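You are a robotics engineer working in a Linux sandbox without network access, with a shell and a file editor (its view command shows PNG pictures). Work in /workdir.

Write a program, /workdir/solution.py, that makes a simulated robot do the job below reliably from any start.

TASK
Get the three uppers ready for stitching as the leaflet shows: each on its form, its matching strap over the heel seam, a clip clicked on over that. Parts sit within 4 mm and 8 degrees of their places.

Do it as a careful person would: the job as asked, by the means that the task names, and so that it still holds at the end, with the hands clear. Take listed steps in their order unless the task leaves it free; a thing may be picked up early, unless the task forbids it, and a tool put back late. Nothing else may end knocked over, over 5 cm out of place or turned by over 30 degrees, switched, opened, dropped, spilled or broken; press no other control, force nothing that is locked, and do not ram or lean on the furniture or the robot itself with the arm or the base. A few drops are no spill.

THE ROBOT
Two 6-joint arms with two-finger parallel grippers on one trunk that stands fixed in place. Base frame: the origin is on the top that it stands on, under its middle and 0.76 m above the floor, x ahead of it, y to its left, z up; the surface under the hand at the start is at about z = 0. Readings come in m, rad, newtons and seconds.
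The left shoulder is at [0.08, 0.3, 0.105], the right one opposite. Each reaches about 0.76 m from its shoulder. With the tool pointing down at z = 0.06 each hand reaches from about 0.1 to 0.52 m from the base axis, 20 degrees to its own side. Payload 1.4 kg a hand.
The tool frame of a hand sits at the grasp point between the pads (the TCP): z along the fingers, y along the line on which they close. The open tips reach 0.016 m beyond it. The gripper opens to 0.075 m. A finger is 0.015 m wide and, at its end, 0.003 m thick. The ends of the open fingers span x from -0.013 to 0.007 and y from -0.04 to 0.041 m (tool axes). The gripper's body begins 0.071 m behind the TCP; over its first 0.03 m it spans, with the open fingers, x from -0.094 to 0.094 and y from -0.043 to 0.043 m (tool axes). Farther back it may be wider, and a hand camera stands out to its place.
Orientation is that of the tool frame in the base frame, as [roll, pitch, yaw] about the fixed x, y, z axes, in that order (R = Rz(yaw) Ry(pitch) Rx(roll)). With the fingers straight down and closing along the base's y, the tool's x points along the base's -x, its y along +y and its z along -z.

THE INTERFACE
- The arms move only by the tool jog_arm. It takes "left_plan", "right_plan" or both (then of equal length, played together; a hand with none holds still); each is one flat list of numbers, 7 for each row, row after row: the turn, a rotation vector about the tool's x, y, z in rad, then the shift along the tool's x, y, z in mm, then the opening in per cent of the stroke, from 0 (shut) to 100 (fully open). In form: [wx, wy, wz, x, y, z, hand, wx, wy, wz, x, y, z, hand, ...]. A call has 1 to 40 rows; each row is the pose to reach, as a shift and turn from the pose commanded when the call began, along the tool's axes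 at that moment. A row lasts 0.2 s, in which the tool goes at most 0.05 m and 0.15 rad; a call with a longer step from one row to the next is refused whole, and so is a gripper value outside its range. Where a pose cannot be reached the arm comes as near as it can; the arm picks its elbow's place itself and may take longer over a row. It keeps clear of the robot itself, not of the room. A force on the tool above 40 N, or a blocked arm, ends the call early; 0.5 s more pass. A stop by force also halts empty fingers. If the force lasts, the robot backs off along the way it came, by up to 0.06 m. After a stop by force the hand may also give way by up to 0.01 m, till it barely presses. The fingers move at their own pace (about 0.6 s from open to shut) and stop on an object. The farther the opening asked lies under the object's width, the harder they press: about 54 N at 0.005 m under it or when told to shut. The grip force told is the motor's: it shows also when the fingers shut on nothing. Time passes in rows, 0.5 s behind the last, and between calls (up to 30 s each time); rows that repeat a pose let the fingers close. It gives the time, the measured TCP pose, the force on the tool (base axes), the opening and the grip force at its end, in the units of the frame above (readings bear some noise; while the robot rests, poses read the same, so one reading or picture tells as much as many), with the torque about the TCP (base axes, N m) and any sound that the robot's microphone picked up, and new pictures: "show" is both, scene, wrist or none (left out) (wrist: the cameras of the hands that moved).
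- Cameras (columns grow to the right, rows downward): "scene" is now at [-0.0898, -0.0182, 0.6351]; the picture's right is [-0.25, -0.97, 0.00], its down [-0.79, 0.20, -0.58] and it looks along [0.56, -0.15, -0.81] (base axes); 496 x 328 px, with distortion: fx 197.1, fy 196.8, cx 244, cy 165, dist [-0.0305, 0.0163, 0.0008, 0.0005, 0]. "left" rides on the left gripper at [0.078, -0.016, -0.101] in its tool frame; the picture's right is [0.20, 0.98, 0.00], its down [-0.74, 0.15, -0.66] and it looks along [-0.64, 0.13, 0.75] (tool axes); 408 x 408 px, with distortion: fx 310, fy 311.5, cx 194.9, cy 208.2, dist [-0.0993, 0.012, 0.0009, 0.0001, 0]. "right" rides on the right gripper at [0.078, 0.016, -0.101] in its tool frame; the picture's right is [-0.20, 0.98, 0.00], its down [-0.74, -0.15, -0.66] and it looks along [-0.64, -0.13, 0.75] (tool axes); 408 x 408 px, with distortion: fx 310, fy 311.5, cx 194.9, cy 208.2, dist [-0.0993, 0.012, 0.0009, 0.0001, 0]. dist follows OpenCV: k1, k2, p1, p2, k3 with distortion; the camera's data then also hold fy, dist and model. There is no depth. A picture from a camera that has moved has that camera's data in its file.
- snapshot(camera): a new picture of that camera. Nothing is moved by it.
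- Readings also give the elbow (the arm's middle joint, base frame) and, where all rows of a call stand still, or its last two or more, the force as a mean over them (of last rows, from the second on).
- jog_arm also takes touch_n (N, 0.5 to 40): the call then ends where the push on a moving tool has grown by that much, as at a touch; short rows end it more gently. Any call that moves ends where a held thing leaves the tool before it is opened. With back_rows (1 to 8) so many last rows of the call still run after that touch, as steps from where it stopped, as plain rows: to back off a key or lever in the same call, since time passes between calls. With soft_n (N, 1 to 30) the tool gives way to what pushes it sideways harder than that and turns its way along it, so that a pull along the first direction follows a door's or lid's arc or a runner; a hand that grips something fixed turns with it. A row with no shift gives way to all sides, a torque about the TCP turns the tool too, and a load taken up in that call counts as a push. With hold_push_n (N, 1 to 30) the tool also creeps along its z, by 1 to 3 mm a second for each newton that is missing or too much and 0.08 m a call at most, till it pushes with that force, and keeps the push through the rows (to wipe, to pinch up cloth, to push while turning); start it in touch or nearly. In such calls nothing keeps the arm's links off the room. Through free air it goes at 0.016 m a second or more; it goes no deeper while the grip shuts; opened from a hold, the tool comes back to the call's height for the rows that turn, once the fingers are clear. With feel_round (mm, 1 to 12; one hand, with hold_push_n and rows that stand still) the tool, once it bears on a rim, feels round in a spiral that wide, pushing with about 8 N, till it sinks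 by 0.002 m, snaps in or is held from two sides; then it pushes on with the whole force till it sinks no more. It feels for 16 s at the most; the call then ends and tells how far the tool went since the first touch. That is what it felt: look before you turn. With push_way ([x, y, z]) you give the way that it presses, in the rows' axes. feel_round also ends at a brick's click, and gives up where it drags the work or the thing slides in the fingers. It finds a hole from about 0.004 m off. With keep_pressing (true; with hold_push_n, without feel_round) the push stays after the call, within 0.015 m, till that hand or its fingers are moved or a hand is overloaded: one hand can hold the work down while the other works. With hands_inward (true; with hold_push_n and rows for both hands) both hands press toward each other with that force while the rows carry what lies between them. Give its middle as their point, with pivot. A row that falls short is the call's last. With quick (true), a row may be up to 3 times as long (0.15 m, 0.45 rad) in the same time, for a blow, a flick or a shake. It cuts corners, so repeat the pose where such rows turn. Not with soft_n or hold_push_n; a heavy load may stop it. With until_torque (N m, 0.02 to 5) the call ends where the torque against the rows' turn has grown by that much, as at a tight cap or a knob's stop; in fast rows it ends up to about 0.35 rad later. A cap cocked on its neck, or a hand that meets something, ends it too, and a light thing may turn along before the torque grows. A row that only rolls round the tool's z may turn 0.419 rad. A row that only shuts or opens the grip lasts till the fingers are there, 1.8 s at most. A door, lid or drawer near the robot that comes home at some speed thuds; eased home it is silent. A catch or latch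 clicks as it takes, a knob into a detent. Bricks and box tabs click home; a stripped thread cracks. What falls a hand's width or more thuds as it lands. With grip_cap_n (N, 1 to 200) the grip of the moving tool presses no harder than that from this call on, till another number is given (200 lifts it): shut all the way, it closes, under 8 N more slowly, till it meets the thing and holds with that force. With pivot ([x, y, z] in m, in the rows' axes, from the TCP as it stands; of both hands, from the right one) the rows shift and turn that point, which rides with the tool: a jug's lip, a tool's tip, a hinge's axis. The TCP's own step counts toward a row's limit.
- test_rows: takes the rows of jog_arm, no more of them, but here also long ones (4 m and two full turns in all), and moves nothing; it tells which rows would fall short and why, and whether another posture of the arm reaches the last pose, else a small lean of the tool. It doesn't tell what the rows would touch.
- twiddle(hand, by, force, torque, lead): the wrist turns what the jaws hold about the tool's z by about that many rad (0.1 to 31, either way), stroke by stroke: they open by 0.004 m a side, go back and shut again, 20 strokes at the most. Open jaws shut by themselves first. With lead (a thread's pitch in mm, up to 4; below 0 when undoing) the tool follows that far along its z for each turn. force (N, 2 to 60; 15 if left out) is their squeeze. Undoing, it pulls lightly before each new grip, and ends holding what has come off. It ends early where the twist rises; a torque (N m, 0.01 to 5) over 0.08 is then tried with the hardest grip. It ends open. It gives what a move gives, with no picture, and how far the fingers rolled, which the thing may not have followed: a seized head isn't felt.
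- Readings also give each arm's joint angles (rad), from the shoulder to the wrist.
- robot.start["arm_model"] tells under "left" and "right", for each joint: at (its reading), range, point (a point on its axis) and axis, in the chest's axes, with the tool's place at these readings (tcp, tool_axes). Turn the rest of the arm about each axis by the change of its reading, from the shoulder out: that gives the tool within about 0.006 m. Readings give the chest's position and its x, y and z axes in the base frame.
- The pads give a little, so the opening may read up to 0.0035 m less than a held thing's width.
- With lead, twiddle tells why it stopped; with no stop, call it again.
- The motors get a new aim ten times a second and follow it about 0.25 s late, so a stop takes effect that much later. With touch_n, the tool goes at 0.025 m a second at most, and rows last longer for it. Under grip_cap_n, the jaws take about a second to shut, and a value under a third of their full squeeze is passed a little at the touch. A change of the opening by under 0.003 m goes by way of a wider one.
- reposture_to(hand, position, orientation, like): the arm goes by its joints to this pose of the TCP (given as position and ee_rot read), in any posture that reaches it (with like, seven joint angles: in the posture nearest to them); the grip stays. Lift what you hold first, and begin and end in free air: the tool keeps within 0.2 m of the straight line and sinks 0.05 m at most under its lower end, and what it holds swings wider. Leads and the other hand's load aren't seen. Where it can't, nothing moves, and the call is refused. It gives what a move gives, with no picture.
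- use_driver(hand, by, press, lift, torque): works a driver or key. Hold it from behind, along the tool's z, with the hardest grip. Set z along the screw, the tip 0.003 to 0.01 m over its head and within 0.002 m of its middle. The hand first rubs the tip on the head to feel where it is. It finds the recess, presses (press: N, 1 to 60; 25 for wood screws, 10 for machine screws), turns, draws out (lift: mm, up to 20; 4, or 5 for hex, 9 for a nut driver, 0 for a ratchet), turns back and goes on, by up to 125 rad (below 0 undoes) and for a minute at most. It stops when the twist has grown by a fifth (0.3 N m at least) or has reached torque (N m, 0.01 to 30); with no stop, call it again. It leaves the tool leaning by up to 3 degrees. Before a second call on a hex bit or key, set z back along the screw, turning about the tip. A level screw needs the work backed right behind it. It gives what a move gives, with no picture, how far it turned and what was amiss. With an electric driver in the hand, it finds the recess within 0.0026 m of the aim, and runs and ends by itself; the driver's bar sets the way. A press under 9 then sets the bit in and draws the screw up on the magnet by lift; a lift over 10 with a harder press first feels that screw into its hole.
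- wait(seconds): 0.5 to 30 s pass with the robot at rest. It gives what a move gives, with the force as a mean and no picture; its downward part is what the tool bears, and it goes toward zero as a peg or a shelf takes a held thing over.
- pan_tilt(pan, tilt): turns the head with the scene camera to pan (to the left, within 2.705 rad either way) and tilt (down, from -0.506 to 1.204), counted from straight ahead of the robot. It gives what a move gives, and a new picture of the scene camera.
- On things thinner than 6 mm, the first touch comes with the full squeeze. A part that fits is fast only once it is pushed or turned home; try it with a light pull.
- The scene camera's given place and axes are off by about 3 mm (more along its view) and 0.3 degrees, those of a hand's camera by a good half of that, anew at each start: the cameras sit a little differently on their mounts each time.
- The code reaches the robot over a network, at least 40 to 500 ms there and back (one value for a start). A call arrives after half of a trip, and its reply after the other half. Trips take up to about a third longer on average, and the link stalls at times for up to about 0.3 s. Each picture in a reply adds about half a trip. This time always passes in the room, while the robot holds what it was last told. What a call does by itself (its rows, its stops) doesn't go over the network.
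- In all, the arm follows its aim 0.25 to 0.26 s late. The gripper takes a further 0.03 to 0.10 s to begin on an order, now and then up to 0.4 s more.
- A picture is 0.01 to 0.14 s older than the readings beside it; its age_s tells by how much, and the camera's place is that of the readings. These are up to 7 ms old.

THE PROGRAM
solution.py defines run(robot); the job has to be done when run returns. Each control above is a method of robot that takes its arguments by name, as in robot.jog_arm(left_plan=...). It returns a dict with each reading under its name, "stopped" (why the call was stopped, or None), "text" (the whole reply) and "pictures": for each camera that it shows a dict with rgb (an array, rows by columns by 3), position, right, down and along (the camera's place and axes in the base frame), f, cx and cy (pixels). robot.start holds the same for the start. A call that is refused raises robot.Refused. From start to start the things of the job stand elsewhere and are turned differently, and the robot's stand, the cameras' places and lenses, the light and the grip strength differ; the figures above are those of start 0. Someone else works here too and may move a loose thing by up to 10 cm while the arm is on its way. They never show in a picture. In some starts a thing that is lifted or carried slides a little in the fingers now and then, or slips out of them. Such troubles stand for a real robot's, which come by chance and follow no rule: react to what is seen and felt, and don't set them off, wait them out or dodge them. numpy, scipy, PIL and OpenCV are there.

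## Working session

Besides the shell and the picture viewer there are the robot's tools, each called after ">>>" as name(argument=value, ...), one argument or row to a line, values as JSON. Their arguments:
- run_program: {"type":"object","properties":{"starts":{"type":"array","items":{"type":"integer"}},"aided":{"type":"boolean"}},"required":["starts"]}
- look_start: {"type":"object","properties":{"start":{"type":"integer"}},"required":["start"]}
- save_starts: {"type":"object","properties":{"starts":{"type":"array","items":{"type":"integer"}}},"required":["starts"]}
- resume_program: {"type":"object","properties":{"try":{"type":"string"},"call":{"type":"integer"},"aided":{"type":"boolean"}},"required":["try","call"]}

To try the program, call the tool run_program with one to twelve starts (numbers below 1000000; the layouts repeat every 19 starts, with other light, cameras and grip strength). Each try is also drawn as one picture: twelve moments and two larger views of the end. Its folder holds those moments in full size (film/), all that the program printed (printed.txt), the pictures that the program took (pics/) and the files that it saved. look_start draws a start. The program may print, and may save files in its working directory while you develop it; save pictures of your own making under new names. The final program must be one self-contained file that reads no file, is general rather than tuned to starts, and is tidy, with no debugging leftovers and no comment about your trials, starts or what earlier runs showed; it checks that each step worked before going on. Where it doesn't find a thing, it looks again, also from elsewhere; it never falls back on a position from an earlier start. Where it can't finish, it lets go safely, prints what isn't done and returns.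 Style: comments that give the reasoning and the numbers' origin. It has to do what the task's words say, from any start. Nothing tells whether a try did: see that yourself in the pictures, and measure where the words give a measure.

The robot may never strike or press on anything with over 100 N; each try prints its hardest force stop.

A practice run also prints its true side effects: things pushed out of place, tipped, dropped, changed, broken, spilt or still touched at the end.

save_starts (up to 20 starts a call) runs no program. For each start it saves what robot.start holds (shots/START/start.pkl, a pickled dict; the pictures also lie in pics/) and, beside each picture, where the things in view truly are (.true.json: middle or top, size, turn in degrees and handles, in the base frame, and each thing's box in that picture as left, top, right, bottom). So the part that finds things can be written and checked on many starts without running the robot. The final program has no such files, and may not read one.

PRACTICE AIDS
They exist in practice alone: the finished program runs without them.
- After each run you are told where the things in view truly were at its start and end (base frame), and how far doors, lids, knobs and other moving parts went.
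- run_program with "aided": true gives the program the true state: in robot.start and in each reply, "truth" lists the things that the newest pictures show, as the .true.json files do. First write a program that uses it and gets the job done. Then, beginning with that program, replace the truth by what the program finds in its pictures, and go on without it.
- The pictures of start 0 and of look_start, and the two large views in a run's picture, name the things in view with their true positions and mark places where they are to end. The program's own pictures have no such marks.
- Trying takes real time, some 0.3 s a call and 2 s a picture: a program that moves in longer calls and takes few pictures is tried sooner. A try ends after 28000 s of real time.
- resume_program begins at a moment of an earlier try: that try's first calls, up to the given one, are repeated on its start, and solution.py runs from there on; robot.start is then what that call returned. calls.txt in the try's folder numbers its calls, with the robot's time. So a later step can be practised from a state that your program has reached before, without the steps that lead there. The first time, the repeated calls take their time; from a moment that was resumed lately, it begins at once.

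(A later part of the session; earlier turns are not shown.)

```bash
cd /workdir; cat src/p3_vision.py src/p4_belief.py
```

```text
# --------------------------------------------------------------------------------- pictures

class View:
    """A picture, its lens, and for each paint a map (0 to 1) of how much a pixel looks like it."""

    def __init__(self, picture):
        self.rgb = picture["rgb"].astype(np.float32)
        self.size = np.array(self.rgb.shape[1::-1])
        self.focal = np.array([picture["f"], picture.get("fy", picture["f"])])
        self.centre = np.array([picture["cx"], picture["cy"]])
        self.dist = np.array(picture.get("dist", np.zeros(5)), float)
        # Light and colour cast vary, so colours count relative to the grey table and board,
        # which are the brighter pixels without much colour.
        image = cv2.GaussianBlur(self.rgb, (0, 0), 0.6)
        some = image[::3, ::3].reshape(-1, 3) + 1
        grey = (some.mean(1) > np.median(some.mean(1))) & (some.max(1) < 1.45 * some.min(1))
        image /= np.median(some[grey] if grey.sum() > 200 else some, 0)
        r, g, b = np.moveaxis(np.log(image + 0.06), 2, 0)
        # Each ramp spans the gap between that paint's colour ratio and the next paint's.
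        red, blue = ramp(r - g, 0.35, 0.75), ramp(b - r, 0.45, 0.9)
        yellow = ramp(g - b - 1.5 * np.maximum(r - g, 0), 0.12, 0.45)  # wood is redder than a clip
        warm = ramp(r - b, 0.15, 0.5)
        self.darkness = ramp(-np.log(image.mean(2) + 0.03), 0.2, 2.0)
        dark = self.darkness * (1 - red) * (1 - blue)
        tan = ramp(r - g, 0.07, 0.18) * (1 - red) * ramp(b - g, -0.2, -0.1)  # and yellower than a strap's inner face
        self.maps = np.stack([yellow, red, blue, dark * (1 - 0.7 * warm), warm * (1 - red) * (1 - yellow),
                              tan, dark * (1 - warm)]).astype(np.float32)

    def pixel(self, points):
        """Where points in the camera's axes show in the picture."""
        depth = np.maximum(points[..., 2], 1e-3)
        x, y = points[..., 0] / depth, points[..., 1] / depth
        k1, k2, p1, p2, _ = self.dist
        r = x * x + y * y
        radial = 1 + k1 * r + k2 * r * r
        return self.centre + self.focal * np.stack([x * radial + 2 * p1 * x * y + p2 * (r + 2 * x * x),
                                                    y * radial + p1 * (r + 2 * y * y) + 2 * p2 * x * y], -1)

    def areas(self, paint):
        """A paint's map without the doubtful: shadows reach 0.45 in that of black, and nothing looks like a clip."""
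        return ramp(self.maps[paint], *((0.1, 0.4) if paint == YELLOW else (0.4, 0.7)))

    def rays(self, pixels):
        flat = (np.asarray(pixels, float).reshape(-1, 1, 2) - self.centre) / self.focal
        flat = cv2.undistortPoints(flat, np.eye(3), self.dist) if len(flat) else flat
        return np.c_[flat.reshape(-1, 2), np.ones(len(flat))]

    def shows(self, points):
        pixel = self.pixel(points)
        ahead = np.hypot(points[..., 0], points[..., 1]) < 1.8 * points[..., 2]  # the lens model holds so far
        return ahead & (pixel > 3).all(-1) & (pixel < self.size - 4).all(-1)


def cast(items, rays):
    """Depth, paint and item number of what each ray meets first; items are (mesh, pose) pairs."""
    depth, paint, owner = np.full(len(rays), 9.), np.full(len(rays), PLAIN), np.full(len(rays), -1)
    for number, (mesh, T) in enumerate(items):
        points = moved(T, mesh.points)
        near = np.arange(len(rays))
        if points[:, 2].min() > 0.01:
            flat = points[:, :2] / points[:, 2:]
            near = np.flatnonzero(((rays[:, :2] >= flat.min(0)) & (rays[:, :2] <= flat.max(0))).all(1))
        if not len(near) or points[:, 2].max() < 0.01:
            continue
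        # A ray meets a triangle if it is a sum of its corners with no negative weight.
        a, b, c = points[mesh.faces.T]
        duals = np.stack([np.cross(b, c), np.cross(c, a), np.cross(a, b)])
        volume = (duals[0] * a).sum(1)
        front = np.flatnonzero(volume < -1e-15)
        duals = (duals[:, front] / volume[front, None]).astype(np.float32)
        some = rays[near].astype(np.float32)
        ray, face = np.nonzero((some @ duals[0].T >= 0) & (some @ duals[1].T >= 0) & (some @ duals[2].T >= 0))
        z = 1 / (some[ray] * duals.sum(0)[face]).sum(1)
        order = np.argsort(-z)  # the nearest hit is written last
        order = order[z[order] < depth[near[ray[order]]]]
        hit = near[ray[order]]
        depth[hit], paint[hit], owner[hit] = z[order], mesh.paint[front[face[order]]], number
    return depth, paint, owner


class Outline:
    """Points, about 3 px apart, on the colour borders that one of the items should show."""

    def __init__(self, view, items, number):
        mesh, T = items[number]
        points = moved(T, mesh.points)
        front = np.linalg.det(points[mesh.faces]) < 0
        a, b = mesh.sides.T
        edges = mesh.edges[(front[a] != front[b]) | (front[a] & (mesh.paint[a] != mesh.paint[b]))]
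        start, end = points[edges.T]
        length = np.minimum(np.linalg.norm(view.pixel(end) - view.pixel(start), axis=1), 450) / 3
        marks = np.arange(0.5, length.sum())
        edge = np.minimum(np.searchsorted(np.cumsum(length), marks), len(length) - 1)
        along = (end - start)[edge]
        spots = end[edge] - along * ((np.cumsum(length)[edge] - marks) / length[edge])[:, None]
        along, spots = along[view.shows(spots)], spots[view.shows(spots)]
        normal = (view.pixel(spots + along * 1e-3) - view.pixel(spots))[:, ::-1] * [-1, 1]
        normal /= np.linalg.norm(normal, axis=1)[:, None] + 1e-12
        rays, aside = spots / spots[:, 2:], np.c_[normal / view.focal, np.zeros(len(spots))]
        probes = np.vstack([rays + px * aside for px in (0, -0.8, 0.8, -1.9, 1.9, -4, 4)])
        depth, paint, owner = [answer.reshape(7, -1) for answer in cast(items, probes)]
        key, other, flip = paint[1:3].min(0), paint[1:3].max(0), paint[2] < paint[1]
        # A border counts if nothing hides it, its two sides differ and its paint is wider than the
        # blur.  Under 4 px the paint's hue may be lost, and black or wood beside something tan or
        # unsure may not show a border: missing those proves nothing.
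        wide, wider = [np.where(flip, paint[k + 1], paint[k]) == key for k in (3, 5)]
        sure = wide & wider & (~np.isin(other, (TAN, UNSURE)) | (key < BLACK))
        keep = ((depth[0] > spots[:, 2] - 1.2 * MM) & (depth[1:3].min(0) > spots[:, 2] - 8 * MM)
                & (owner[1:3] == number).any(0) & (key != other) & (key <= FINGER) & (other != FINGER)
                & (wide | (key == BLACK)))
        normal[flip] *= -1  # it points out of the key paint
        self.view, self.key, self.normal, self.sure = view, key[keep], normal[keep], sure[keep]
        self.dim = (((key == RED) | (key == BLUE)) & ~wider & (other != BLACK))[keep]
        self.points = moved(inverse(T), spots[keep])
        self.slack = np.maximum(1, 0.35 * MM * view.focal[0] / spots[keep, 2])  # px; the meshes are true to 0.35 mm
        self.found, self.clear = view.pixel(spots[keep]), np.zeros(keep.sum())

    def search(self, reach):
        """Find each border in the picture, within about `reach` px, and how clear it is (0 to 1)."""
        if not len(self.key):
            return
        offsets = np.arange(-int(2 * reach) - 8, int(2 * reach) + 9) * 0.5
        lines = self.found[:, None] + offsets[:, None] * self.normal[:, None]
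        tangent = self.normal[:, None, ::-1] * [1, -1]

        def sample(image, which):
            return sum(cv2.remap(image, (lines[which] + d * tangent[which]).astype(np.float32), None,
                                 cv2.INTER_LINEAR, borderMode=cv2.BORDER_REPLICATE) for d in (-1, 0, 1)) / 3

        # The paint's map tells which border is meant ...
        likeness = np.zeros(lines.shape[:2])
        for key in np.unique(self.key):
            likeness[self.key == key] = sample(self.view.maps[key], self.key == key)
        if self.dim.any():
            likeness[self.dim] = np.maximum(likeness[self.dim], 0.8 * sample(self.view.darkness, self.dim))
        drop = likeness[:, 5:-11] - likeness[:, 11:-5]
        row = np.arange(len(lines))
        at = np.argmax(drop * np.exp(-0.5 * (offsets[8:-8] / reach) ** 2), 1)
        clear, at = ramp(drop[row, at], 0.05, 0.3), at + 8
        # ... and the steepest change of the plain colours tells where it is, without the map's bias.
        rgb = sample(self.view.rgb, row)
        profile = (rgb * (rgb[row, at + 4] - rgb[row, at - 4])[:, None]).sum(2)
        slope = np.zeros_like(profile)
        slope[:, 2:-2] = profile[:, 4:] + profile[:, 3:-1] - profile[:, 1:-3] - profile[:, :-4]
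        at += np.argmax(slope[row[:, None], at[:, None] + np.arange(-4, 5)], 1) - 4
        before, peak, after = slope[row, at - 1], slope[row, at], slope[row, at + 1]
        offset = offsets[at] + 0.25 * np.clip((before - after) / np.minimum(before - 2 * peak + after, -1e-6), -2, 2)
        self.found = self.found + offset[:, None] * self.normal
        self.clear = clear * (peak >= np.maximum(before, after))

    def misses(self, T):
        """By how many px the item at pose T misses the borders, and how a step of it changes that."""
        spots = moved(T, self.points)
        pixel = self.view.pixel(spots)
        slope = np.stack([((self.view.pixel(spots + 1e-6 * axis) - pixel) * self.normal).sum(1)
                          for axis in T[:3, :3].T], 1) * 1e6
        return ((pixel - self.found) * self.normal).sum(1), np.c_[slope, np.cross(self.points, slope)]


def scan(view, items, shifts, hidden):
    """How well the items' paints match the picture at each shift (camera axes); 1 is a full match."""
    points = np.vstack([moved(T, mesh.points) for mesh, T in items])
    if points[:, 2].min() < 0.02:
        return np.full(len(shifts), -1.)
    flat = points[:, :2] / points[:, 2:]
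    low, high = flat.min(0), flat.max(0)
    pitch = np.sqrt((high - low).prod()) / 22  # some 250 rays hit the items
    x, y = np.meshgrid(*[np.arange(a - 2 * pitch, b + 2.5 * pitch, pitch) for a, b in zip(low, high)])
    rays = np.c_[x.ravel(), y.ravel(), np.ones(x.size)]
    depth, paint, _ = cast(items, rays)
    near = cv2.erode(depth.reshape(x.shape), np.ones((5, 5))).ravel()
    spots = rays * np.where(depth < 9, depth, near)[:, None]
    score, total = np.zeros(len(shifts)), 0.
    for key in np.unique(paint[paint < FINGER]):
        # The paint should show on its own area and not in a ring round it.  Small patches count
        # by the root of their area, so that a tag or a strap still tells which way a thing faces.
        own = paint == key
        ring = cv2.dilate(own.reshape(x.shape).astype(np.uint8), np.ones((5, 5))).ravel() > 0
        ring &= ~own & ((paint != UNSURE) | (key < BLACK))
        tried = spots[own | ring][None] + shifts[:, None]
        u, v = np.moveaxis(np.clip(view.pixel(tried) + 0.5, 0, view.size - 1).astype(int), 2, 0)
        likeness = view.areas(key)[v, u]
        votes = np.where(own[own | ring], 1.5 * likeness - 0.5, -likeness) * view.shows(tried) * ~hidden[v, u]
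        score += votes.sum(1) / np.sqrt(own.sum())
        total += np.sqrt(own.sum())
    return score / max(total, 1)


class Sight:
    """What one picture says about a fallen part, given the depth and paint that the known things should show.

    A pixel votes 1 if it has the part's paint and no known thing explains that, and -1 if it has another."""

    def __init__(self, view, eye, part, depth, paint):
        self.view, self.back, self.mesh = view, inverse(eye), part.mesh.placed(shift(*-part.mesh.middle))
        alike = np.isin(paint, [part.paint, FINGER, UNSURE] if part.paint in (BLACK, WOOD) else [part.paint])
        self.explained, self.depth = cv2.dilate(np.float32(alike), np.ones((5, 5))), cv2.erode(depth, np.ones((5, 5)))
        self.maps = {TAN: 2 * view.areas(TAN) - 1, part.paint: np.minimum(2 * view.areas(part.paint) - 1, 1 - self.explained)}

    def votes(self, paint, pixels, depth):
        """The votes for a paint at these rows of pixels and this depth; none against where something hides it."""
        votes, front = [cv2.remap(image, pixels.astype(np.float32), None, cv2.INTER_LINEAR)
                        for image in (self.maps[paint], self.depth)]
        return np.where(front < depth - 0.012, np.maximum(votes, 0), votes)

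    def support(self, centre, attitudes, shifts, pitch):
        """The sum of the votes (mm²) over the part's area, for each attitude and each shift from the centre."""
        here, radius = moved(self.back, centre), np.linalg.norm(self.mesh.points, axis=1).max() + pitch
        disc = cube(radius, pitch, 2)
        disc = here + disc[np.hypot(*disc.T) < radius] @ np.linalg.svd(here[None])[2][1:]
        paints = np.array([cast([(self.mesh, self.back @ shift(*centre) @ T)], disc / disc[:, 2:])[1] for T in attitudes])
        centres = moved(self.back, centre + shifts)[:, None]
        pixels = self.view.pixel(disc) - self.view.pixel(here) + self.view.pixel(centres)
        return (pitch / MM) ** 2 * sum((paints == key).astype(np.float32) @ self.votes(key, pixels, centres[..., 2]).T
                                       for key in self.maps)


# How a fallen part may lie: heading anywhere, tipped over or leaning, and rolled about its length.
ATTITUDES = np.array([turn(Z, yaw * DEG) @ turn(Y, tipped * DEG) @ turn(Z, roll * DEG) for yaw in range(0, 360, 15)
                      for tipped in (0, 25, 50, 70, 90, 110, 135, 160) for roll in range(0, 360 if tipped else 1, 45)])


def likeliest(sights, part, spot, relief):
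    """The pose near a spot and above the relief that the sights support best, and its support."""
    ends = sights[0].mesh.points[::5]

    def support(centre, attitudes, shifts, pitch):
        corners = centre + moved(attitudes, ends)
        sunk = np.array([relief.sunk(corners + offset, relief.narrowed) for offset in shifts]).T
        # Heights are true to 2.5 mm; each millimetre deeper in the floor costs a tenth of a part's area.
        return (np.mean([sight.support(centre, attitudes, shifts, pitch) for sight in sights], 0)
                - 30 * np.maximum(sunk / MM - 2.5, 0))

    points = spot + cube(0.03, 0.003)  # the centre is about where most sights agree on the paint
    seen = [(sight, moved(sight.back, points)[None]) for sight in sights]
    agreed = sum(sight.votes(part.paint, sight.view.pixel(there), there[..., 2]) for sight, there in seen)
    agreed = np.maximum(agreed, 0) * (relief.sunk(points[:, None], relief.narrowed) < 0)
    centre = points[gaussian_filter(agreed.reshape(21, 21, 21), 1.5).argmax()]
    shifts, picks, found = cube(0.015, 0.003), [], []
    coarse = support(centre, ATTITUDES, shifts, 1.5 * MM)
    for k in np.argsort(-coarse.max(1)):
        if len(picks) < 6 and all(apart(ATTITUDES[k], ATTITUDES[other])[1] > 35 * DEG for other in picks):
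            picks.append(k)
    for k in picks:
        attitude, point = ATTITUDES[k], centre + shifts[coarse[k].argmax()]
        for angle, pitch in [(7, 1.2 * MM), (5, 0.9 * MM), (3, 0.6 * MM)]:
            turned = np.array([attitude @ step(np.r_[0, 0, 0, way * [1, 1, 2] * angle * DEG]) for way in cube(1, 1)])
            fine = support(point, turned, cube(2 * pitch, pitch), MM)
            best = np.unravel_index(fine.argmax(), fine.shape)
            attitude, point = turned[best[0]], point + cube(2 * pitch, pitch)[best[1]]
        found.append((shift(*point) @ attitude @ shift(*-part.mesh.middle), fine.max()))
    return max(found, key=lambda hit: hit[1])


# ----------------------------------------------------------------------------------- belief

def spread(x, y, z, about_x, about_y, about_z):
    """Standard deviations of a pose, given in mm and degrees."""
    return np.r_[np.array([x, y, z]) * MM, np.array([about_x, about_y, about_z]) * DEG]


class Belief:
    """The filter's state: small corrections to the arms, cameras and parts, and their covariance."""

    def __init__(self):
        self.x, self.P = np.zeros(0), np.zeros((0, 0))

    def add(self, sigma):
        slots = slice(len(self.x), len(self.x) + len(sigma))
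        self.x, self.P = np.pad(self.x, (0, len(sigma))), np.pad(self.P, (0, len(sigma)))
        self.fade(slots, np.diag(sigma))
        return slots

    def fade(self, slots, root, keep=0.):
        """Forget what is known of these corrections, but for the share `keep`; `root` is that of their covariance."""
        self.x[slots] *= keep
        self.P[slots] *= keep
        self.P[:, slots] *= keep
        self.P[slots, slots] += root @ root.T * (1 - keep ** 2)

    def updated(self, information, pull):
        return self.x + np.linalg.solve(np.eye(len(self.x)) + self.P @ information, self.P @ pull)


class Part:
    """A rigid thing.  Its pose is its parent's, then `anchor`, then the filter's correction."""

    def __init__(self, belief, name, mesh=None, paint=None, kind=None):
        self.belief, self.name, self.mesh, self.paint, self.kind = belief, name, mesh, paint, kind
        self.big = kind in (None, UPPER_KIND)
        self.parent, self.anchor, self.lost_at = None, None, None  # no anchor: not found yet, or lost
        self.slots, self.sigma = belief.add(np.zeros(6)), np.zeros(6)

    def put(self, parent, anchor, sigma):
        """`sigma` tells how far it may be off, along and about the parent's axes."""
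        self.parent, self.anchor, self.sigma = parent, anchor, sigma
        self.belief.fade(self.slots, np.kron(np.eye(2), anchor[:3, :3].T) * sigma)

    def loosen(self, sigma=None):
        """Allow for its having moved since the last picture."""
        self.put(self.parent, self.local(), self.sigma if sigma is None else sigma)

    def lose(self):
        if self.known():
            self.lost_at = self.pose()
        self.parent, self.anchor = None, None

    def local(self, x=None):
        return self.anchor @ step((self.belief.x if x is None else x)[self.slots])

    def pose(self, x=None):
        return self.parent.pose(x) @ self.local(x) if self.parent else self.local(x)

    def lineage(self):
        return [self] + (self.parent.lineage() if self.parent else [])

    def known(self):
        return all(part.anchor is not None for part in self.lineage())


class Tool(Part):
    """A hand where it truly is, from the joint readings.

    An arm's error is explained to half a millimetre by a shifted and tilted base, an offset
    at each joint and a sag of the elbow and the wrist; the rest is `play`, which changes slowly
    with the posture."""

    PLAY = np.diag(spread(0.6, 0.6, 0.6, 0.2, 0.2, 0.2))

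    def __init__(self, belief, side):
        super().__init__(belief, side + " hand")
        self.side, self.anchor, self.joints = side, np.eye(4), np.zeros(6)
        self.play = self.slots
        belief.add(np.r_[spread(3, 3, 3, 0.8, 0.8, 0.5), np.array([1.5, 1.5, 2, 2, 3, 3, 1, 0.3, 0.3]) * DEG])
        self.slots = slice(self.play.start, len(belief.x))
        belief.fade(self.play, self.PLAY)

    def read(self, T):
        joints = solve_joints(self.side, T)
        self.belief.fade(self.play, self.PLAY, keep=np.exp(-np.sum((joints - self.joints) ** 2)))
        self.joints = joints

    def errors(self, joints, x=None):
        """The poses of the play and of the base, and how far each joint is off its reading."""
        play, base, offsets, sag = np.split((self.belief.x if x is None else x)[self.slots], [6, 12, 18])
        # The levers that gravity has on the elbow and the two wrist joints.
        forearm, hand, roll = joints[..., 1:3].sum(-1), joints[..., 1:4].sum(-1), joints[..., 4]
        levers = np.zeros_like(joints)
        levers[..., 2:5] = np.stack([np.sin(forearm - FOREARM_BEND), np.sin(hand) * np.cos(roll),
                                     np.cos(hand) * np.sin(roll)], -1)
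        return step(play), step(base), offsets + np.r_[0, 0, sag, 0] * levers

    def true_pose(self, joints, x=None):
        play, base, off = self.errors(joints, x)
        return base @ chain(self.side, joints + off)[-1] @ play

    def local(self, x=None):
        return self.true_pose(self.joints, x)

    def joints_for(self, T):
        """The joint readings at which the hand truly is at pose T, or at each of a stack of poses."""
        play, base, _ = self.errors(self.joints)
        joints = solve_joints(self.side, inverse(base) @ T @ inverse(play))
        return joints - self.errors(joints)[2]


class Fit:
    """The filter's update for one picture: `subjects` are fitted, `others` only hide them."""

    # Blur and the meshes' own errors limit what one picture can tell about a part.
    FLOOR = spread(0.2, 0.2, 0.2, 0.15, 0.15, 0.15)

    def __init__(self, view, camera, subjects, others, start=None):
        """`start` is a pose in the camera's axes for the first subject, to begin the fit from."""
        belief = camera.belief
        self.belief, self.view, self.camera, self.subjects = belief, view, camera, subjects

        def poses(x, parts):
            back = inverse(camera.pose(x))
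            return [back @ part.pose(x) for part in parts]

        gains = self.gains(camera, poses)
        x = belief.x
        if start is not None:
            weighed = gains[0].T / (10 * self.FLOOR) ** 2
            x = belief.updated(weighed @ gains[0], weighed @ gap(poses(x, subjects)[0], start))
        reaches = [None] * len(subjects)
        for lap in itertools.count():
            items = list(zip([part.mesh for part in subjects + others], poses(x, subjects + others)))
            self.outlines = [Outline(view, items, k) for k in range(len(subjects))]
            for k, outline in enumerate(self.outlines):
                if lap == 0:  # search as far as the belief leaves open
                    slopes = outline.misses(items[k][1])[1] @ gains[k]
                    doubt = np.sqrt(np.max(((slopes @ belief.P) * slopes).sum(1), initial=0))
                    reaches[k] = np.clip(2 * doubt, 3, 12 if start is None else 7)
                else:
                    reaches[k] = max(2, 0.7 * reaches[k])
                outline.search(reaches[k])
            for _ in range(3):
                self.information, pull = self.evidence(poses(x, subjects), gains, reaches)
                x = belief.updated(self.information, pull + self.information @ (x - belief.x))
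            if lap > 1 and max(reaches) == 2:
                break
        self.x = x
        self.shown, self.matched = {}, {}
        for part, outline, T in zip(subjects, self.outlines, poses(x, subjects)):
            matched = (abs(outline.misses(T)[0]) < outline.slack) & (outline.clear > 0.3)
            self.shown[part], self.matched[part] = np.sum(matched | outline.sure), np.sum(matched)

    def gains(self, camera, poses):
        """How each correction moves each subject as the camera sees it."""
        x = self.belief.x
        gains = np.zeros((len(self.subjects), 6, len(x)))
        backs = [inverse(T) for T in poses(x, self.subjects)]
        for link in {link for part in self.subjects + [camera] for link in part.lineage()}:
            for slot in range(link.slots.start, link.slots.stop):
                nudged = x + 1e-4 * (np.arange(len(x)) == slot)
                for k, T in enumerate(poses(nudged, self.subjects)):
                    D = (backs[k] @ T) * 1e4
                    gains[k, :, slot] = D[0, 3], D[1, 3], D[2, 3], D[2, 1], D[0, 2], D[1, 0]
        return gains

    def evidence(self, poses, gains, reaches):
        information, pull = 0, 0
        for outline, T, gain, reach in zip(self.outlines, poses, gains, reaches):
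            miss, slope = outline.misses(T)
            # Borders scatter by 0.5 px; far ones are mostly wrong ones and count little.
            weight = outline.clear / (1 + (miss / outline.slack / max(0.4, 0.2 * reach)) ** 2) / (0.5 * outline.slack) ** 2
            # Blur may also move all of a part's borders outward, by 0.2 px.
            slope = np.c_[slope, np.ones(len(miss))]
            sharp = slope.T @ (slope * weight[:, None])
            soften = np.linalg.inv(np.eye(7) + sharp * np.r_[self.FLOOR, 0.2] ** 2)
            information += gain.T @ (soften @ sharp)[:6, :6] @ gain
            pull -= gain.T @ (soften @ slope.T @ (weight * miss))[:6]
        return information, pull

    def share(self, part):
        """The share of the part's borders that the picture bears out; a few borders prove nothing."""
        return self.matched.get(part, 0) / max(self.shown.get(part, 0), 12)

    def convinces(self, part):
        """A right fit has a share of over 0.7, in deep shade 0.58, and a wrong one under 0.5.

        But a bare heel's own outline bears out up to 0.67 of a strap, and a strap that is there over 0.8."""
        return self.share(part) > (0.7 if part.kind is STRAP_KIND and part.parent and part.parent.kind else 0.55)

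    def accept(self):
        P = np.linalg.solve(np.eye(len(self.x)) + self.belief.P @ self.information, self.belief.P)
        self.belief.x, self.belief.P = self.x, (P + P.T) / 2
```

```bash
cd /workdir; cat src/p4b_kinds.py src/p5_motion.py
```

```text
# --------------------------------------------------------------------------------- handling

# How far a part may be from where it was last seen, by what it rests on.
ON_TABLE = spread(6, 6, 0.3, 0.2, 0.2, 3)        # flat, but it may have been nudged
ON_FORM = spread(0.7, 0.7, 0.15, 0.1, 0.1, 0.4)  # an upper has 1.5 mm of play round its form
ON_EDGE = spread(2, 0.5, 0.3, 2, 1, 1.5)         # straps and clips slide along what they hang on
FALLEN = spread(1.5, 1.5, 1, 4, 4, 4)            # a strap or clip that lies anyhow
LET_GO = spread(1.5, 1.5, 2, 2, 2, 2)
ASTRAY = spread(5, 5, 6, 6, 6, 4)

# A strap's fold rests on the rim, at the seam: half a wall in from the heel's outside and 0.5 mm
# more, since the wall curves away under its edges.  The clip rests on the fold.
HOOK = {paint: shift(-1.8 * MM * size, (-120.2 * size + WALL / 2 + 0.5) * MM, 56.1 * MM * size)
        for paint, size in SIZE.items()}
CLIP_SEAT = shift(z=STRAP_THICKNESS * MM)

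STROKE = 0.075
# The hand's pose in the part's axes before and after the pads have closed, the part's width there,
# the opening to come with, and a cost that ranks the grips; one more move of a part costs 1.
Grip = namedtuple("Grip", "pose hold span opening cost")


PAD = shift(1.4 * MM, 0, 11 * MM)  # where the pads take small parts: 5 mm from their tips


def pinch(height, thickness, width, yaw, lean):
    """A grip at this height of a strap or clip (mm), across its thickness or its width."""
    T = up(pointing(yaw, lean) @ inverse(PAD), height * MM)
    span = (width if yaw % 180 else thickness) * MM
    # At a lean of -35 degrees the camera looks down the part's length and sees next to nothing of it.
    return Grip(T, T, span, span + 14 * MM,
                abs(lean - 10) / 150 + 0.3 * (yaw % 180 > 0) + 3 * ramp(-abs(lean + 35), -35, 0) ** 2)


def top_pinches(section, shoulder=-np.inf):
    """Grips near the top, with the pads above a thicker `shoulder` (mm).

    Those across the width and those that lean far get a fallen part upright again."""
    grips, pad = [], MM * np.array([(-3.8, 0, 15.9), (6.6, 0, 15.9), (6.9, 0, 4), (-14.6, 0, 4)])  # its last 12 mm
    for yaw, lean in itertools.product((0, 180, 90, 270), [*range(-60, 61, 5), -70, 70, -80, 80, -95, 95]):
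        grip = pinch(*section, yaw, lean)
        T = up(grip.pose, 0 if yaw % 180 else max(0, shoulder * MM - moved(grip.pose, pad)[:, 2].min()))
        grips.append(grip._replace(pose=T, hold=T))
    return grips


def side_pinches(*sections):
    """Grips from all sides at these sections."""
    return [pinch(*section, yaw, lean) for section in sections for yaw in (0, 180, 90, 270) for lean in range(-180, 180, 15)]


def end_pinches(top, bottom, sides):
    """Grips from end to end (mm), coming from these sides (degrees; 0 is that of the long leg).

    They take a part that lies along a wall, and can roll it over."""
    poses = [shift(z=(top + bottom) / 2 * MM) @ turn(Z, side * DEG) @ turn(X, 90 * DEG) @ pointing(yaw, 0)
             @ inverse(PAD) @ shift(z=-2.5 * MM) for side in sides for yaw in (0, 180)]
    return [Grip(T, T, (top - bottom) * MM, (top - bottom + 12) * MM, 1) for T in poses]


def roughened(grips):
    """These grips opened less, off centre or askew, for tight corners: the closing pads shove and turn the part."""
    rough = []
    for grip, twist, slant, (x, y) in itertools.product(
            grips, (0, 17, -17, 34, -34), (0, 12, -12, 23, -23), [(0, 0), (4, 0), (-4, 0), (0, 3), (0, -3)]):
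        askew, hold = np.hypot(twist, slant), grip.hold @ shift(x * MM)
        if askew < 30 or grip.span < 0.02:  # a long part would slip off the pads
            pose = hold @ PAD @ turn(Z, twist * DEG) @ turn(X, slant * DEG) @ shift(y=y * MM) @ inverse(PAD)
            rough.append(Grip(pose, hold, grip.span, grip.span + (7 + askew / 5) * MM,
                              1 + askew / 60 + abs(x) / 10 + abs(y) / 5 + 10 * grip.span))
    return rough


def waist_grips():
    """Grips across an upper's waist, low down where the walls are upright, from behind the heel or the toe.

    Far out the arm can only come at a slant; the closing pads then roll the upper by half of it."""
    grips = []
    for yaw, lean, slant in itertools.product((90, -90), (8, 0, 16, -8, 22), (0, 8, -8, 15, -15, 22, -22)):
        pose, hold = [shift(0, -0.035, 0.023) @ turn(Y, angle * DEG) @ pointing(yaw, lean) for angle in (slant, slant / 2)]
        if yaw > 0 or lean <= 8:  # else the crank would come down on the heel
            grips.append(Grip(pose, hold, 0.054, STROKE, abs(lean - 8) / 100 + (slant / 12) ** 2 + 0.1 * (yaw < 0)))
    return grips


def lying(side, tipped):
    """A strap or clip turned about its length and tipped over along x (degrees); side 0 is that of the long leg."""
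    return turn(Y, tipped * DEG) @ turn(Z, (side + 90) * DEG)


@dataclass(eq=False)
class Kind:
    """How a kind of part is handled."""

    grips: list
    rough: list      # more grips, for a part that has fallen
    give: float      # to clear what is under the fingers, a grip may be taken so much higher
    fall: float      # and the part let go so much higher
    hovers: tuple    # the heights from which the hand looks before it takes the part
    approach: list   # and each (height, way back from the toe) from which it looks before it lowers it
    stride: float    # how far it is lowered in one call
    slip: np.ndarray  # how it may shift in the hand
    rests: list      # how it can lie on the table
    rolls: tuple = (0,)  # by how many degrees about its length it may be off that when it is let go


UPPER_KIND = Kind(waist_grips(), [], 16 * MM, 16 * MM, (0.065, 0.042), [(0.035, 0), (0.018, 0)], 4 * MM,
                  spread(2, 0.5, 3, 1.5, 2.5, 1.5), [np.eye(4)])
# The long leg goes down outside the heel first and then comes in, till the short one is over the rim.
STRAP_KIND = Kind(top_pinches((-4.3, 8.4, 15)),
                  side_pinches((-4.3, 8.4, 15), (-11, 8.5, 15), (-17, 8.7, 15))
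                  + end_pinches(1.9, -44, range(-105, 106, 15)) + end_pinches(1.9, -22, range(150, 211, 15)),
                  6 * MM, 13 * MM, (0.04, 0.018), [(0.057, 0.006), (0.028, 0.004), (0.027, 0)], 2.5 * MM,
                  spread(0.4, 0.3, 2, 1.5, 3, 1.5), [lying(90, 90), lying(-90, 90), lying(0, 88.5), lying(180, 93)])
# The pads take the tab and stay 2.8 mm clear of the bow.  A clip on its face must be rolled onto its side first.
CLIP_ENDS = end_pinches(14.9, -16.5, range(0, 360, 15))
CLIP_KIND = Kind(top_pinches((9, 4.9, 12), shoulder=4.5) + CLIP_ENDS,
                 side_pinches((10, 4.9, 12), (-4, 13.2, 13)) + CLIP_ENDS,
                 6 * MM, 5 * MM, (0.04, 0.016), [(0.035, 0), (0.02, 0)], 2 * MM, spread(0.4, 0.3, 2, 1.5, 3, 1.5),
                 [lying(90, 90), lying(-90, 90), lying(0, 104), lying(180, 104), lying(0, 0)], (0, 25, -25))


def resting(part, T, height=0.):
    """Pose T, raised or lowered till the part stands on a surface of this height."""
    return up(T, height - moved(T, part.mesh.points)[:, 2].min())


# ------------------------------------------------------------------------------------- room

def lattice(x, y, z):
    """Points about 25 mm apart on the surface of a block (mm)."""
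    axes = [np.linspace(low, high, int((high - low) / 25) + 2) for low, high in (x, y, z)]
    points = np.array(list(itertools.product(*axes)))
    return MM * points[((points == points.min(0)) | (points == points.max(0))).any(1)]


# The fingers' rail, its crank, the gripper's body with the camera, and the wrist (tool axes).  By the
# torque when it touches, the crank's end comes to 53 mm of the grasp point; it needs less margin.
BODY = np.vstack([lattice((-60, 14), (-62, 62), (-75, -55)), lattice((-94, -75), (-43, 43), (-71, -57)),
                  lattice((-94, 94), (-43, 43), (-120, -71)), lattice((-85, 0), (-40, 40), (-220, -150))])


@functools.cache
def finger_points(span, opening):
    """Points round the room that the fingers sweep between these two widths (tool axes)."""
    cuts = np.array(FINGER_CUTS) * MM
    z = np.linspace(cuts[0, 0], cuts[-1, 0], 30)
    low, high, inner, outer = [np.interp(z, cuts[:, 0], column) for column in cuts[:, 1:].T]
    edges = [(k, x) for k in range(30) for x in np.linspace(low[k], high[k], 5 if k == 29 else 2)]
    return np.array([(x, way * y, z[k]) for k, x in edges for way in (1, -1)
                     for y in np.linspace(span / 2 + inner[k], opening / 2 + outer[k] + MM, 6)])


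def clearance(points, boxes):
    """Each point's distance from the nearest box (pose, low corner, high corner); negative inside."""
    least, columns = np.inf, points.reshape(-1, 3).T.copy()
    for T, low, high in boxes:
        out = abs(T[:3, :3].T @ (columns - moved(T, (low + high) / 2)[:, None])) - (high - low)[:, None] / 2
        least = np.minimum(least, np.linalg.norm(np.maximum(out, 0), axis=0) + np.minimum(out.max(0), 0))
    return least.reshape(points.shape[:-1])


class Relief:
    """The height of the things over each square millimetre of the table."""

    CORNER = np.float32([-0.2, -1])

    def __init__(self, things):
        self.exact = np.zeros((1700, 1000), np.float32)
        faces = np.vstack([moved(thing.pose(), thing.mesh.points)[thing.mesh.faces] for thing in things])
        faces = faces[np.cross(faces[:, 1] - faces[:, 0], faces[:, 2] - faces[:, 0])[:, 2] > 0]
        tops = faces[..., 2].max(1)
        for k in np.argsort(tops):
            cv2.fillConvexPoly(self.exact, np.round((faces[k, :, :2] - self.CORNER) / MM).astype(np.int32), tops[k])
        self.widened = cv2.dilate(self.exact, np.ones((25, 25)))  # to close the gaps between BODY's points
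        self.narrowed = cv2.erode(self.exact, np.ones((9, 9)))  # what a fallen part surely lies on, not beside

    def sunk(self, points, heights):
        """How deep the deepest of each set of points lies under these heights; negative if all are above."""
        flat = (points[..., :2].reshape(-1, points.shape[-2], 2).astype(np.float32) - self.CORNER) * np.float32(1 / MM)
        return (cv2.remap(heights, flat, None, cv2.INTER_NEAREST).reshape(points.shape[:-1]) - points[..., 2]).max(-1)

    def lift(self, T, grip):
        """How much higher a hand at T must be for its fingers to clear things by 1 mm, its body by 8."""
        return np.maximum(np.maximum(self.sunk(moved(T, finger_points(grip.span, grip.opening)), self.exact) + MM, 0),
                          self.sunk(moved(T, BODY), self.widened) + 8 * MM)


# ----------------------------------------------------------------------------------- motion

class Trouble(Exception):
    """A step did not work out; the text says what was seen or felt."""


JOINT_MARGIN = 0.02  # the arm rests up to 0.01 rad off its command; twice that is kept from a joint's end


class Arm:
    """One arm with its gripper and camera.  All poses that it is given are true ones."""

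    def __init__(self, cell, side):
        self.cell, self.side, self.opening = cell, side, STROKE
        self.held, self.grasp = None, None  # the part in the fingers, and the grip that it was taken with
        belief, way = cell.belief, 1 if side == "right" else -1
        self.tool = Tool(belief, side)
        # The camera's nominal mount; at each start it sits about a millimetre off that.
        self.camera = Part(belief, side + " camera")
        self.camera.put(self.tool, frame([-0.2025 * way, 0.9793, 0], [-0.6426, -0.1329 * way, 0.7546],
                                         [0.0778, 0.016 * way, -0.1007]), spread(1.5, 1, 1.6, 0.15, 0.15, 0.15))
        self.fingers = Part(belief, "fingers")
        self.housing = Part(belief, "housing", block((-60, 14), (-75, 75), (-100, -50), FINGER))
        self.camera.blinds = [self.fingers, self.housing]
        for part in self.camera.blinds:
            part.put(self.tool, np.eye(4), np.zeros(6))

    def read(self, reply):
        self.reading = shift(*reply[self.side + "_position"])
        self.reading[:3, :3] = Rotation.from_euler("xyz", reply[self.side + "_ee_rot"]).as_matrix()
        self.width = reply[self.side + "_grip_width"]
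        self.force = np.array(reply[self.side + "_wrist_force"])
        self.tool.read(self.reading)
        self.fingers.mesh = fingers_mesh(self.width)

    def outline(self, links=6):
        """Generous blocks round the arm's first links, for what it hides in the pictures."""
        _, shoulder, elbow, wrist, _, _, tool = chain(self.side, self.tool.joints)
        blocks = [((-50, 50), (-50, 50), (-105, 45), shift(*SHOULDER[self.side])),
                  ((-42, 42), (-50, 50), (-42, 305), shoulder), ((-95, 10), (-45, 45), (0, 280), elbow),
                  ((-90, 45), (-50, 50), (-35, 115), wrist), ((-85, 100), (-65, 65), (-170, -55), tool),
                  ((-50, 12), (-55, 55), (-55, 20), tool)]
        return functools.reduce(Mesh.__add__, [block(x, y, z, FINGER).placed(T) for x, y, z, T in blocks[:links]])

    def margin(self, T):
        return joint_margin(self.tool.joints_for(T)) - JOINT_MARGIN

    def within_reach(self, T):
        """The pose itself or, since the wrist cannot bend far enough higher up, with the fingers leant outward."""
        across = np.cross(T[:3, 3] - SHOULDER[self.side], [0, 0, 1])
        across = T[:3, :3].T @ across / np.linalg.norm(across)
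        leant = (T @ step(np.r_[0, 0, 0, across * lean * DEG]) for lean in range(0, 46, 3))
        return next((pose for pose in leant if self.margin(pose) > 0), T)

    def jog(self, steps):
        """One call; `steps` lead from where the hand is."""
        plan = [float(v) for x in steps for v in (*x[3:], *x[:3] / MM, 100 * self.opening / STROKE)]
        reply = self.cell.call("jog_arm", **{self.side + "_plan": plan})
        if self.held and self.width < self.grasp.span / 2:
            lost, self.held = self.held, None
            lost.lose()
            raise Trouble(f"the {lost.name} has left the fingers")
        if reply["stopped"]:
            raise Trouble(f"the {self.side} arm was stopped: {reply['stopped']}")

    def follow(self, readings):
        """Rows count from the hand's reading, so the arm's lag never adds up from call to call."""
        readings = list(readings) + [readings[-1]]  # the last row lets the arm come to rest
        for k in range(0, len(readings), 30):
            self.jog([gap(self.reading, T) for T in readings[k:k + 30]])

    def grip(self, opening):
        self.opening = float(np.clip(opening, 0, STROKE))
        self.jog([np.zeros(6)] * 3)

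    def glide(self, goal, stride=0.015):
        """Go straight to `goal`."""
        if self.margin(goal) < -JOINT_MARGIN:
            raise Trouble(f"the {self.side} arm cannot reach the pose")
        way = gap(self.reading, chain(self.side, self.tool.joints_for(goal))[-1])
        rows = int(max(np.linalg.norm(way[:3]) / stride, np.linalg.norm(way[3:]) / 0.08)) + 1
        self.follow([self.reading @ step(way * (k + 1) / rows) for k in range(rows)])

    def rise(self, height):
        """Go straight up, or as far as the arm can without leaning."""
        for part in (1, 0.8, 0.6, 0.4, 0.2):
            goal = up(self.tool.pose(), height * part)
            if self.margin(goal) > -JOINT_MARGIN / 2:
                self.glide(goal, stride=0.008)
                return

    def settle(self, goal, tolerance=0.6 * MM):
        """Friction leaves the hand 1 to 3 mm off its command: steer the rest away."""
        for _ in range(5):
            if np.linalg.norm(self.force) > 9:  # in free air it reads under 5 N
                raise Trouble(f"the {self.side} hand has met something")
            error = gap(self.tool.pose(), goal)
            if np.linalg.norm(error[:3]) > 0.01 or np.linalg.norm(error[3:]) > 0.08:
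                self.glide(goal)
            elif np.linalg.norm(error[:3]) > tolerance or np.linalg.norm(error[3:]) > 0.7 * DEG:
                self.jog([0.8 * error])
            else:
                return

    def lower(self, goal, stride, press=7 * MM):
        """Go down to `goal` in short calls that each steer back to the vertical line through it.

        Ends at a click, or when the hand lags `press` behind its command: the arm is a spring of
        about 1 N/mm, and a truer gauge than the force reading with the joints' friction in it.
        Then eases off.  Returns the height left over the goal."""
        lag, clicks, now = 0., self.cell.clicks, self.tool.pose()
        for _ in range(60):
            left = now[2, 3] - goal[2, 3]
            if left < 0.4 * MM or lag > press or self.cell.clicks > clicks:
                break
            drop = min(left + 0.3 * MM, stride)
            # A gain of 0.6 sideways keeps the joints' stick and slip from swinging up.
            aside = np.clip(0.6 * gap(now, up(goal, left)), -spread(9, 9, 9, 4, 4, 4), spread(9, 9, 9, 4, 4, 4))
            self.jog([np.r_[-drop * now[2, :3], 0, 0, 0] + aside])
            before, now = now, self.tool.pose()
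            lag = max(0., lag + drop - (before[2, 3] - now[2, 3]))
        if lag > 3 * MM:  # up to 2 mm are the joints' friction
            self.jog([np.r_[(lag - 1.5 * MM) * now[2, :3], 0, 0, 0]])
        return left

    def draw_up(self, height, across):
        """Go up in short calls that sway 1.2 mm to either side along `across`.

        Rubbing steadily on one side, a strap would lift its upper's heel till the wall wedges
        between its legs; at each change of side the heel drops back."""
        start = self.tool.pose()
        for k in range(1, round(height / (3 * MM)) + 1):
            goal = up(shift(*across * 1.2 * MM * (-1) ** k) @ start, 3 * MM * k)
            self.jog([gap(self.tool.pose(), goal)])

    def travel(self, goal):
        """Go to `goal` by the joints, on the shortest of some routes that keeps clear of things."""
        def joints_for(T):
            joints = self.tool.joints_for(self.within_reach(T))
            return np.clip(joints, JOINT_LOW + JOINT_MARGIN, JOINT_HIGH - JOINT_MARGIN)

        def raised(T, height):
            return up(T, max(height - T[2, 3], 0))

        start, boxes = self.tool.pose(), self.cell.obstacles(self.held)
        points = np.vstack([BODY[::2], self.fingers.mesh.points])
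        if self.held:
            mesh = self.held.mesh
            points = np.vstack([points, moved(self.held.local(), mesh.points[::len(mesh.points) // 60 + 1])])
        routes = []
        for height, radius in itertools.product((0, 0.10, 0.13, 0.16, 0.2), (None, 0.3, 0.24)):
            stops = [joints_for(raised(T, height)) for T in (start, goal)]
            if radius:  # draw the hand in on the way, as round the leaflet's edge
                between = [self.tool.true_pose(stops[0] + (stops[1] - stops[0]) * part) for part in (0.2, 0.8)]
                outs = [T[:2, 3] - SHOULDER[self.side][:2] for T in between]
                stops[1:1] = [joints_for(shift(*out * (radius / np.linalg.norm(out) - 1)) @ T)
                              for T, out in zip(between, outs)]
            stops = [self.tool.joints] + stops + [joints_for(goal)]
            path = np.vstack([np.linspace(a, b, int(abs(b - a).max() / 0.05) + 2)[1:] for a, b in zip(stops, stops[1:])])
            swept = moved(np.array([self.tool.true_pose(joints) for joints in path]), points)
            tight = np.maximum(0.03 - clearance(swept, boxes).min(1), 0) / 0.01
            routes.append((np.sum(tight ** 3) + abs(np.diff(stops, axis=0)).sum(), stops))
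        stops = min(routes, key=lambda route: route[0])[1]
        readings = []
        for a, b in zip(stops, stops[1:]):
            # Rows of 35 mm and 0.11 rad leave room for the lag below the 50 mm and 0.15 rad allowed.
            fine = [chain(self.side, joints)[-1] for joints in np.linspace(a, b, 11)]
            hops = np.array([gap(A, B) for A, B in zip(fine, fine[1:])]) * 10 / np.repeat([0.035, 0.11], 3)
            rows = int(np.linalg.norm(hops.reshape(-1, 3), axis=1).max()) + 1
            readings += [chain(self.side, joints)[-1] for joints in np.linspace(a, b, rows + 1)[1:]]
        self.follow(readings)

    def gaze(self, point, distance, yaws, lean=10):
        """Bring the camera so far from the point, looking toward the first of the yaws (degrees) that it can.

        At a lean of -20 degrees it looks about straight down."""
        boxes, points = self.cell.obstacles(), np.vstack([BODY, fingers_mesh(STROKE).points])
        for mores in [(0, -10, 10), (-20, 20, 30)]:
            for back, yaw, more in itertools.product((0, 0.03, 0.06), yaws, mores):
                # The point then shows a little below the picture's middle, clear of the open fingers.
                T = shift(*point) @ pointing(yaw, lean + more) @ shift(0.01, 0, 0.12 - distance - back)
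                if self.margin(T) > 0.02 and clearance(moved(T, points), boxes).min() > 0.012:
                    self.opening = self.opening if self.held else STROKE
                    self.travel(T)
                    return True
        return False

    def park(self, swing=None, reach=0.3):
        """Wait high above the table, turned by `swing` degrees about the shoulder or else aside."""
        if swing is None:
            swing = -50 if self.side == "right" else 35
        goal = shift(*SHOULDER[self.side][:2]) @ turn(Z, swing * DEG) @ shift(reach, 0, 0.17) @ pointing(0, 22)
        if apart(self.tool.pose(), goal)[0] > 0.03:
            self.travel(goal)
```

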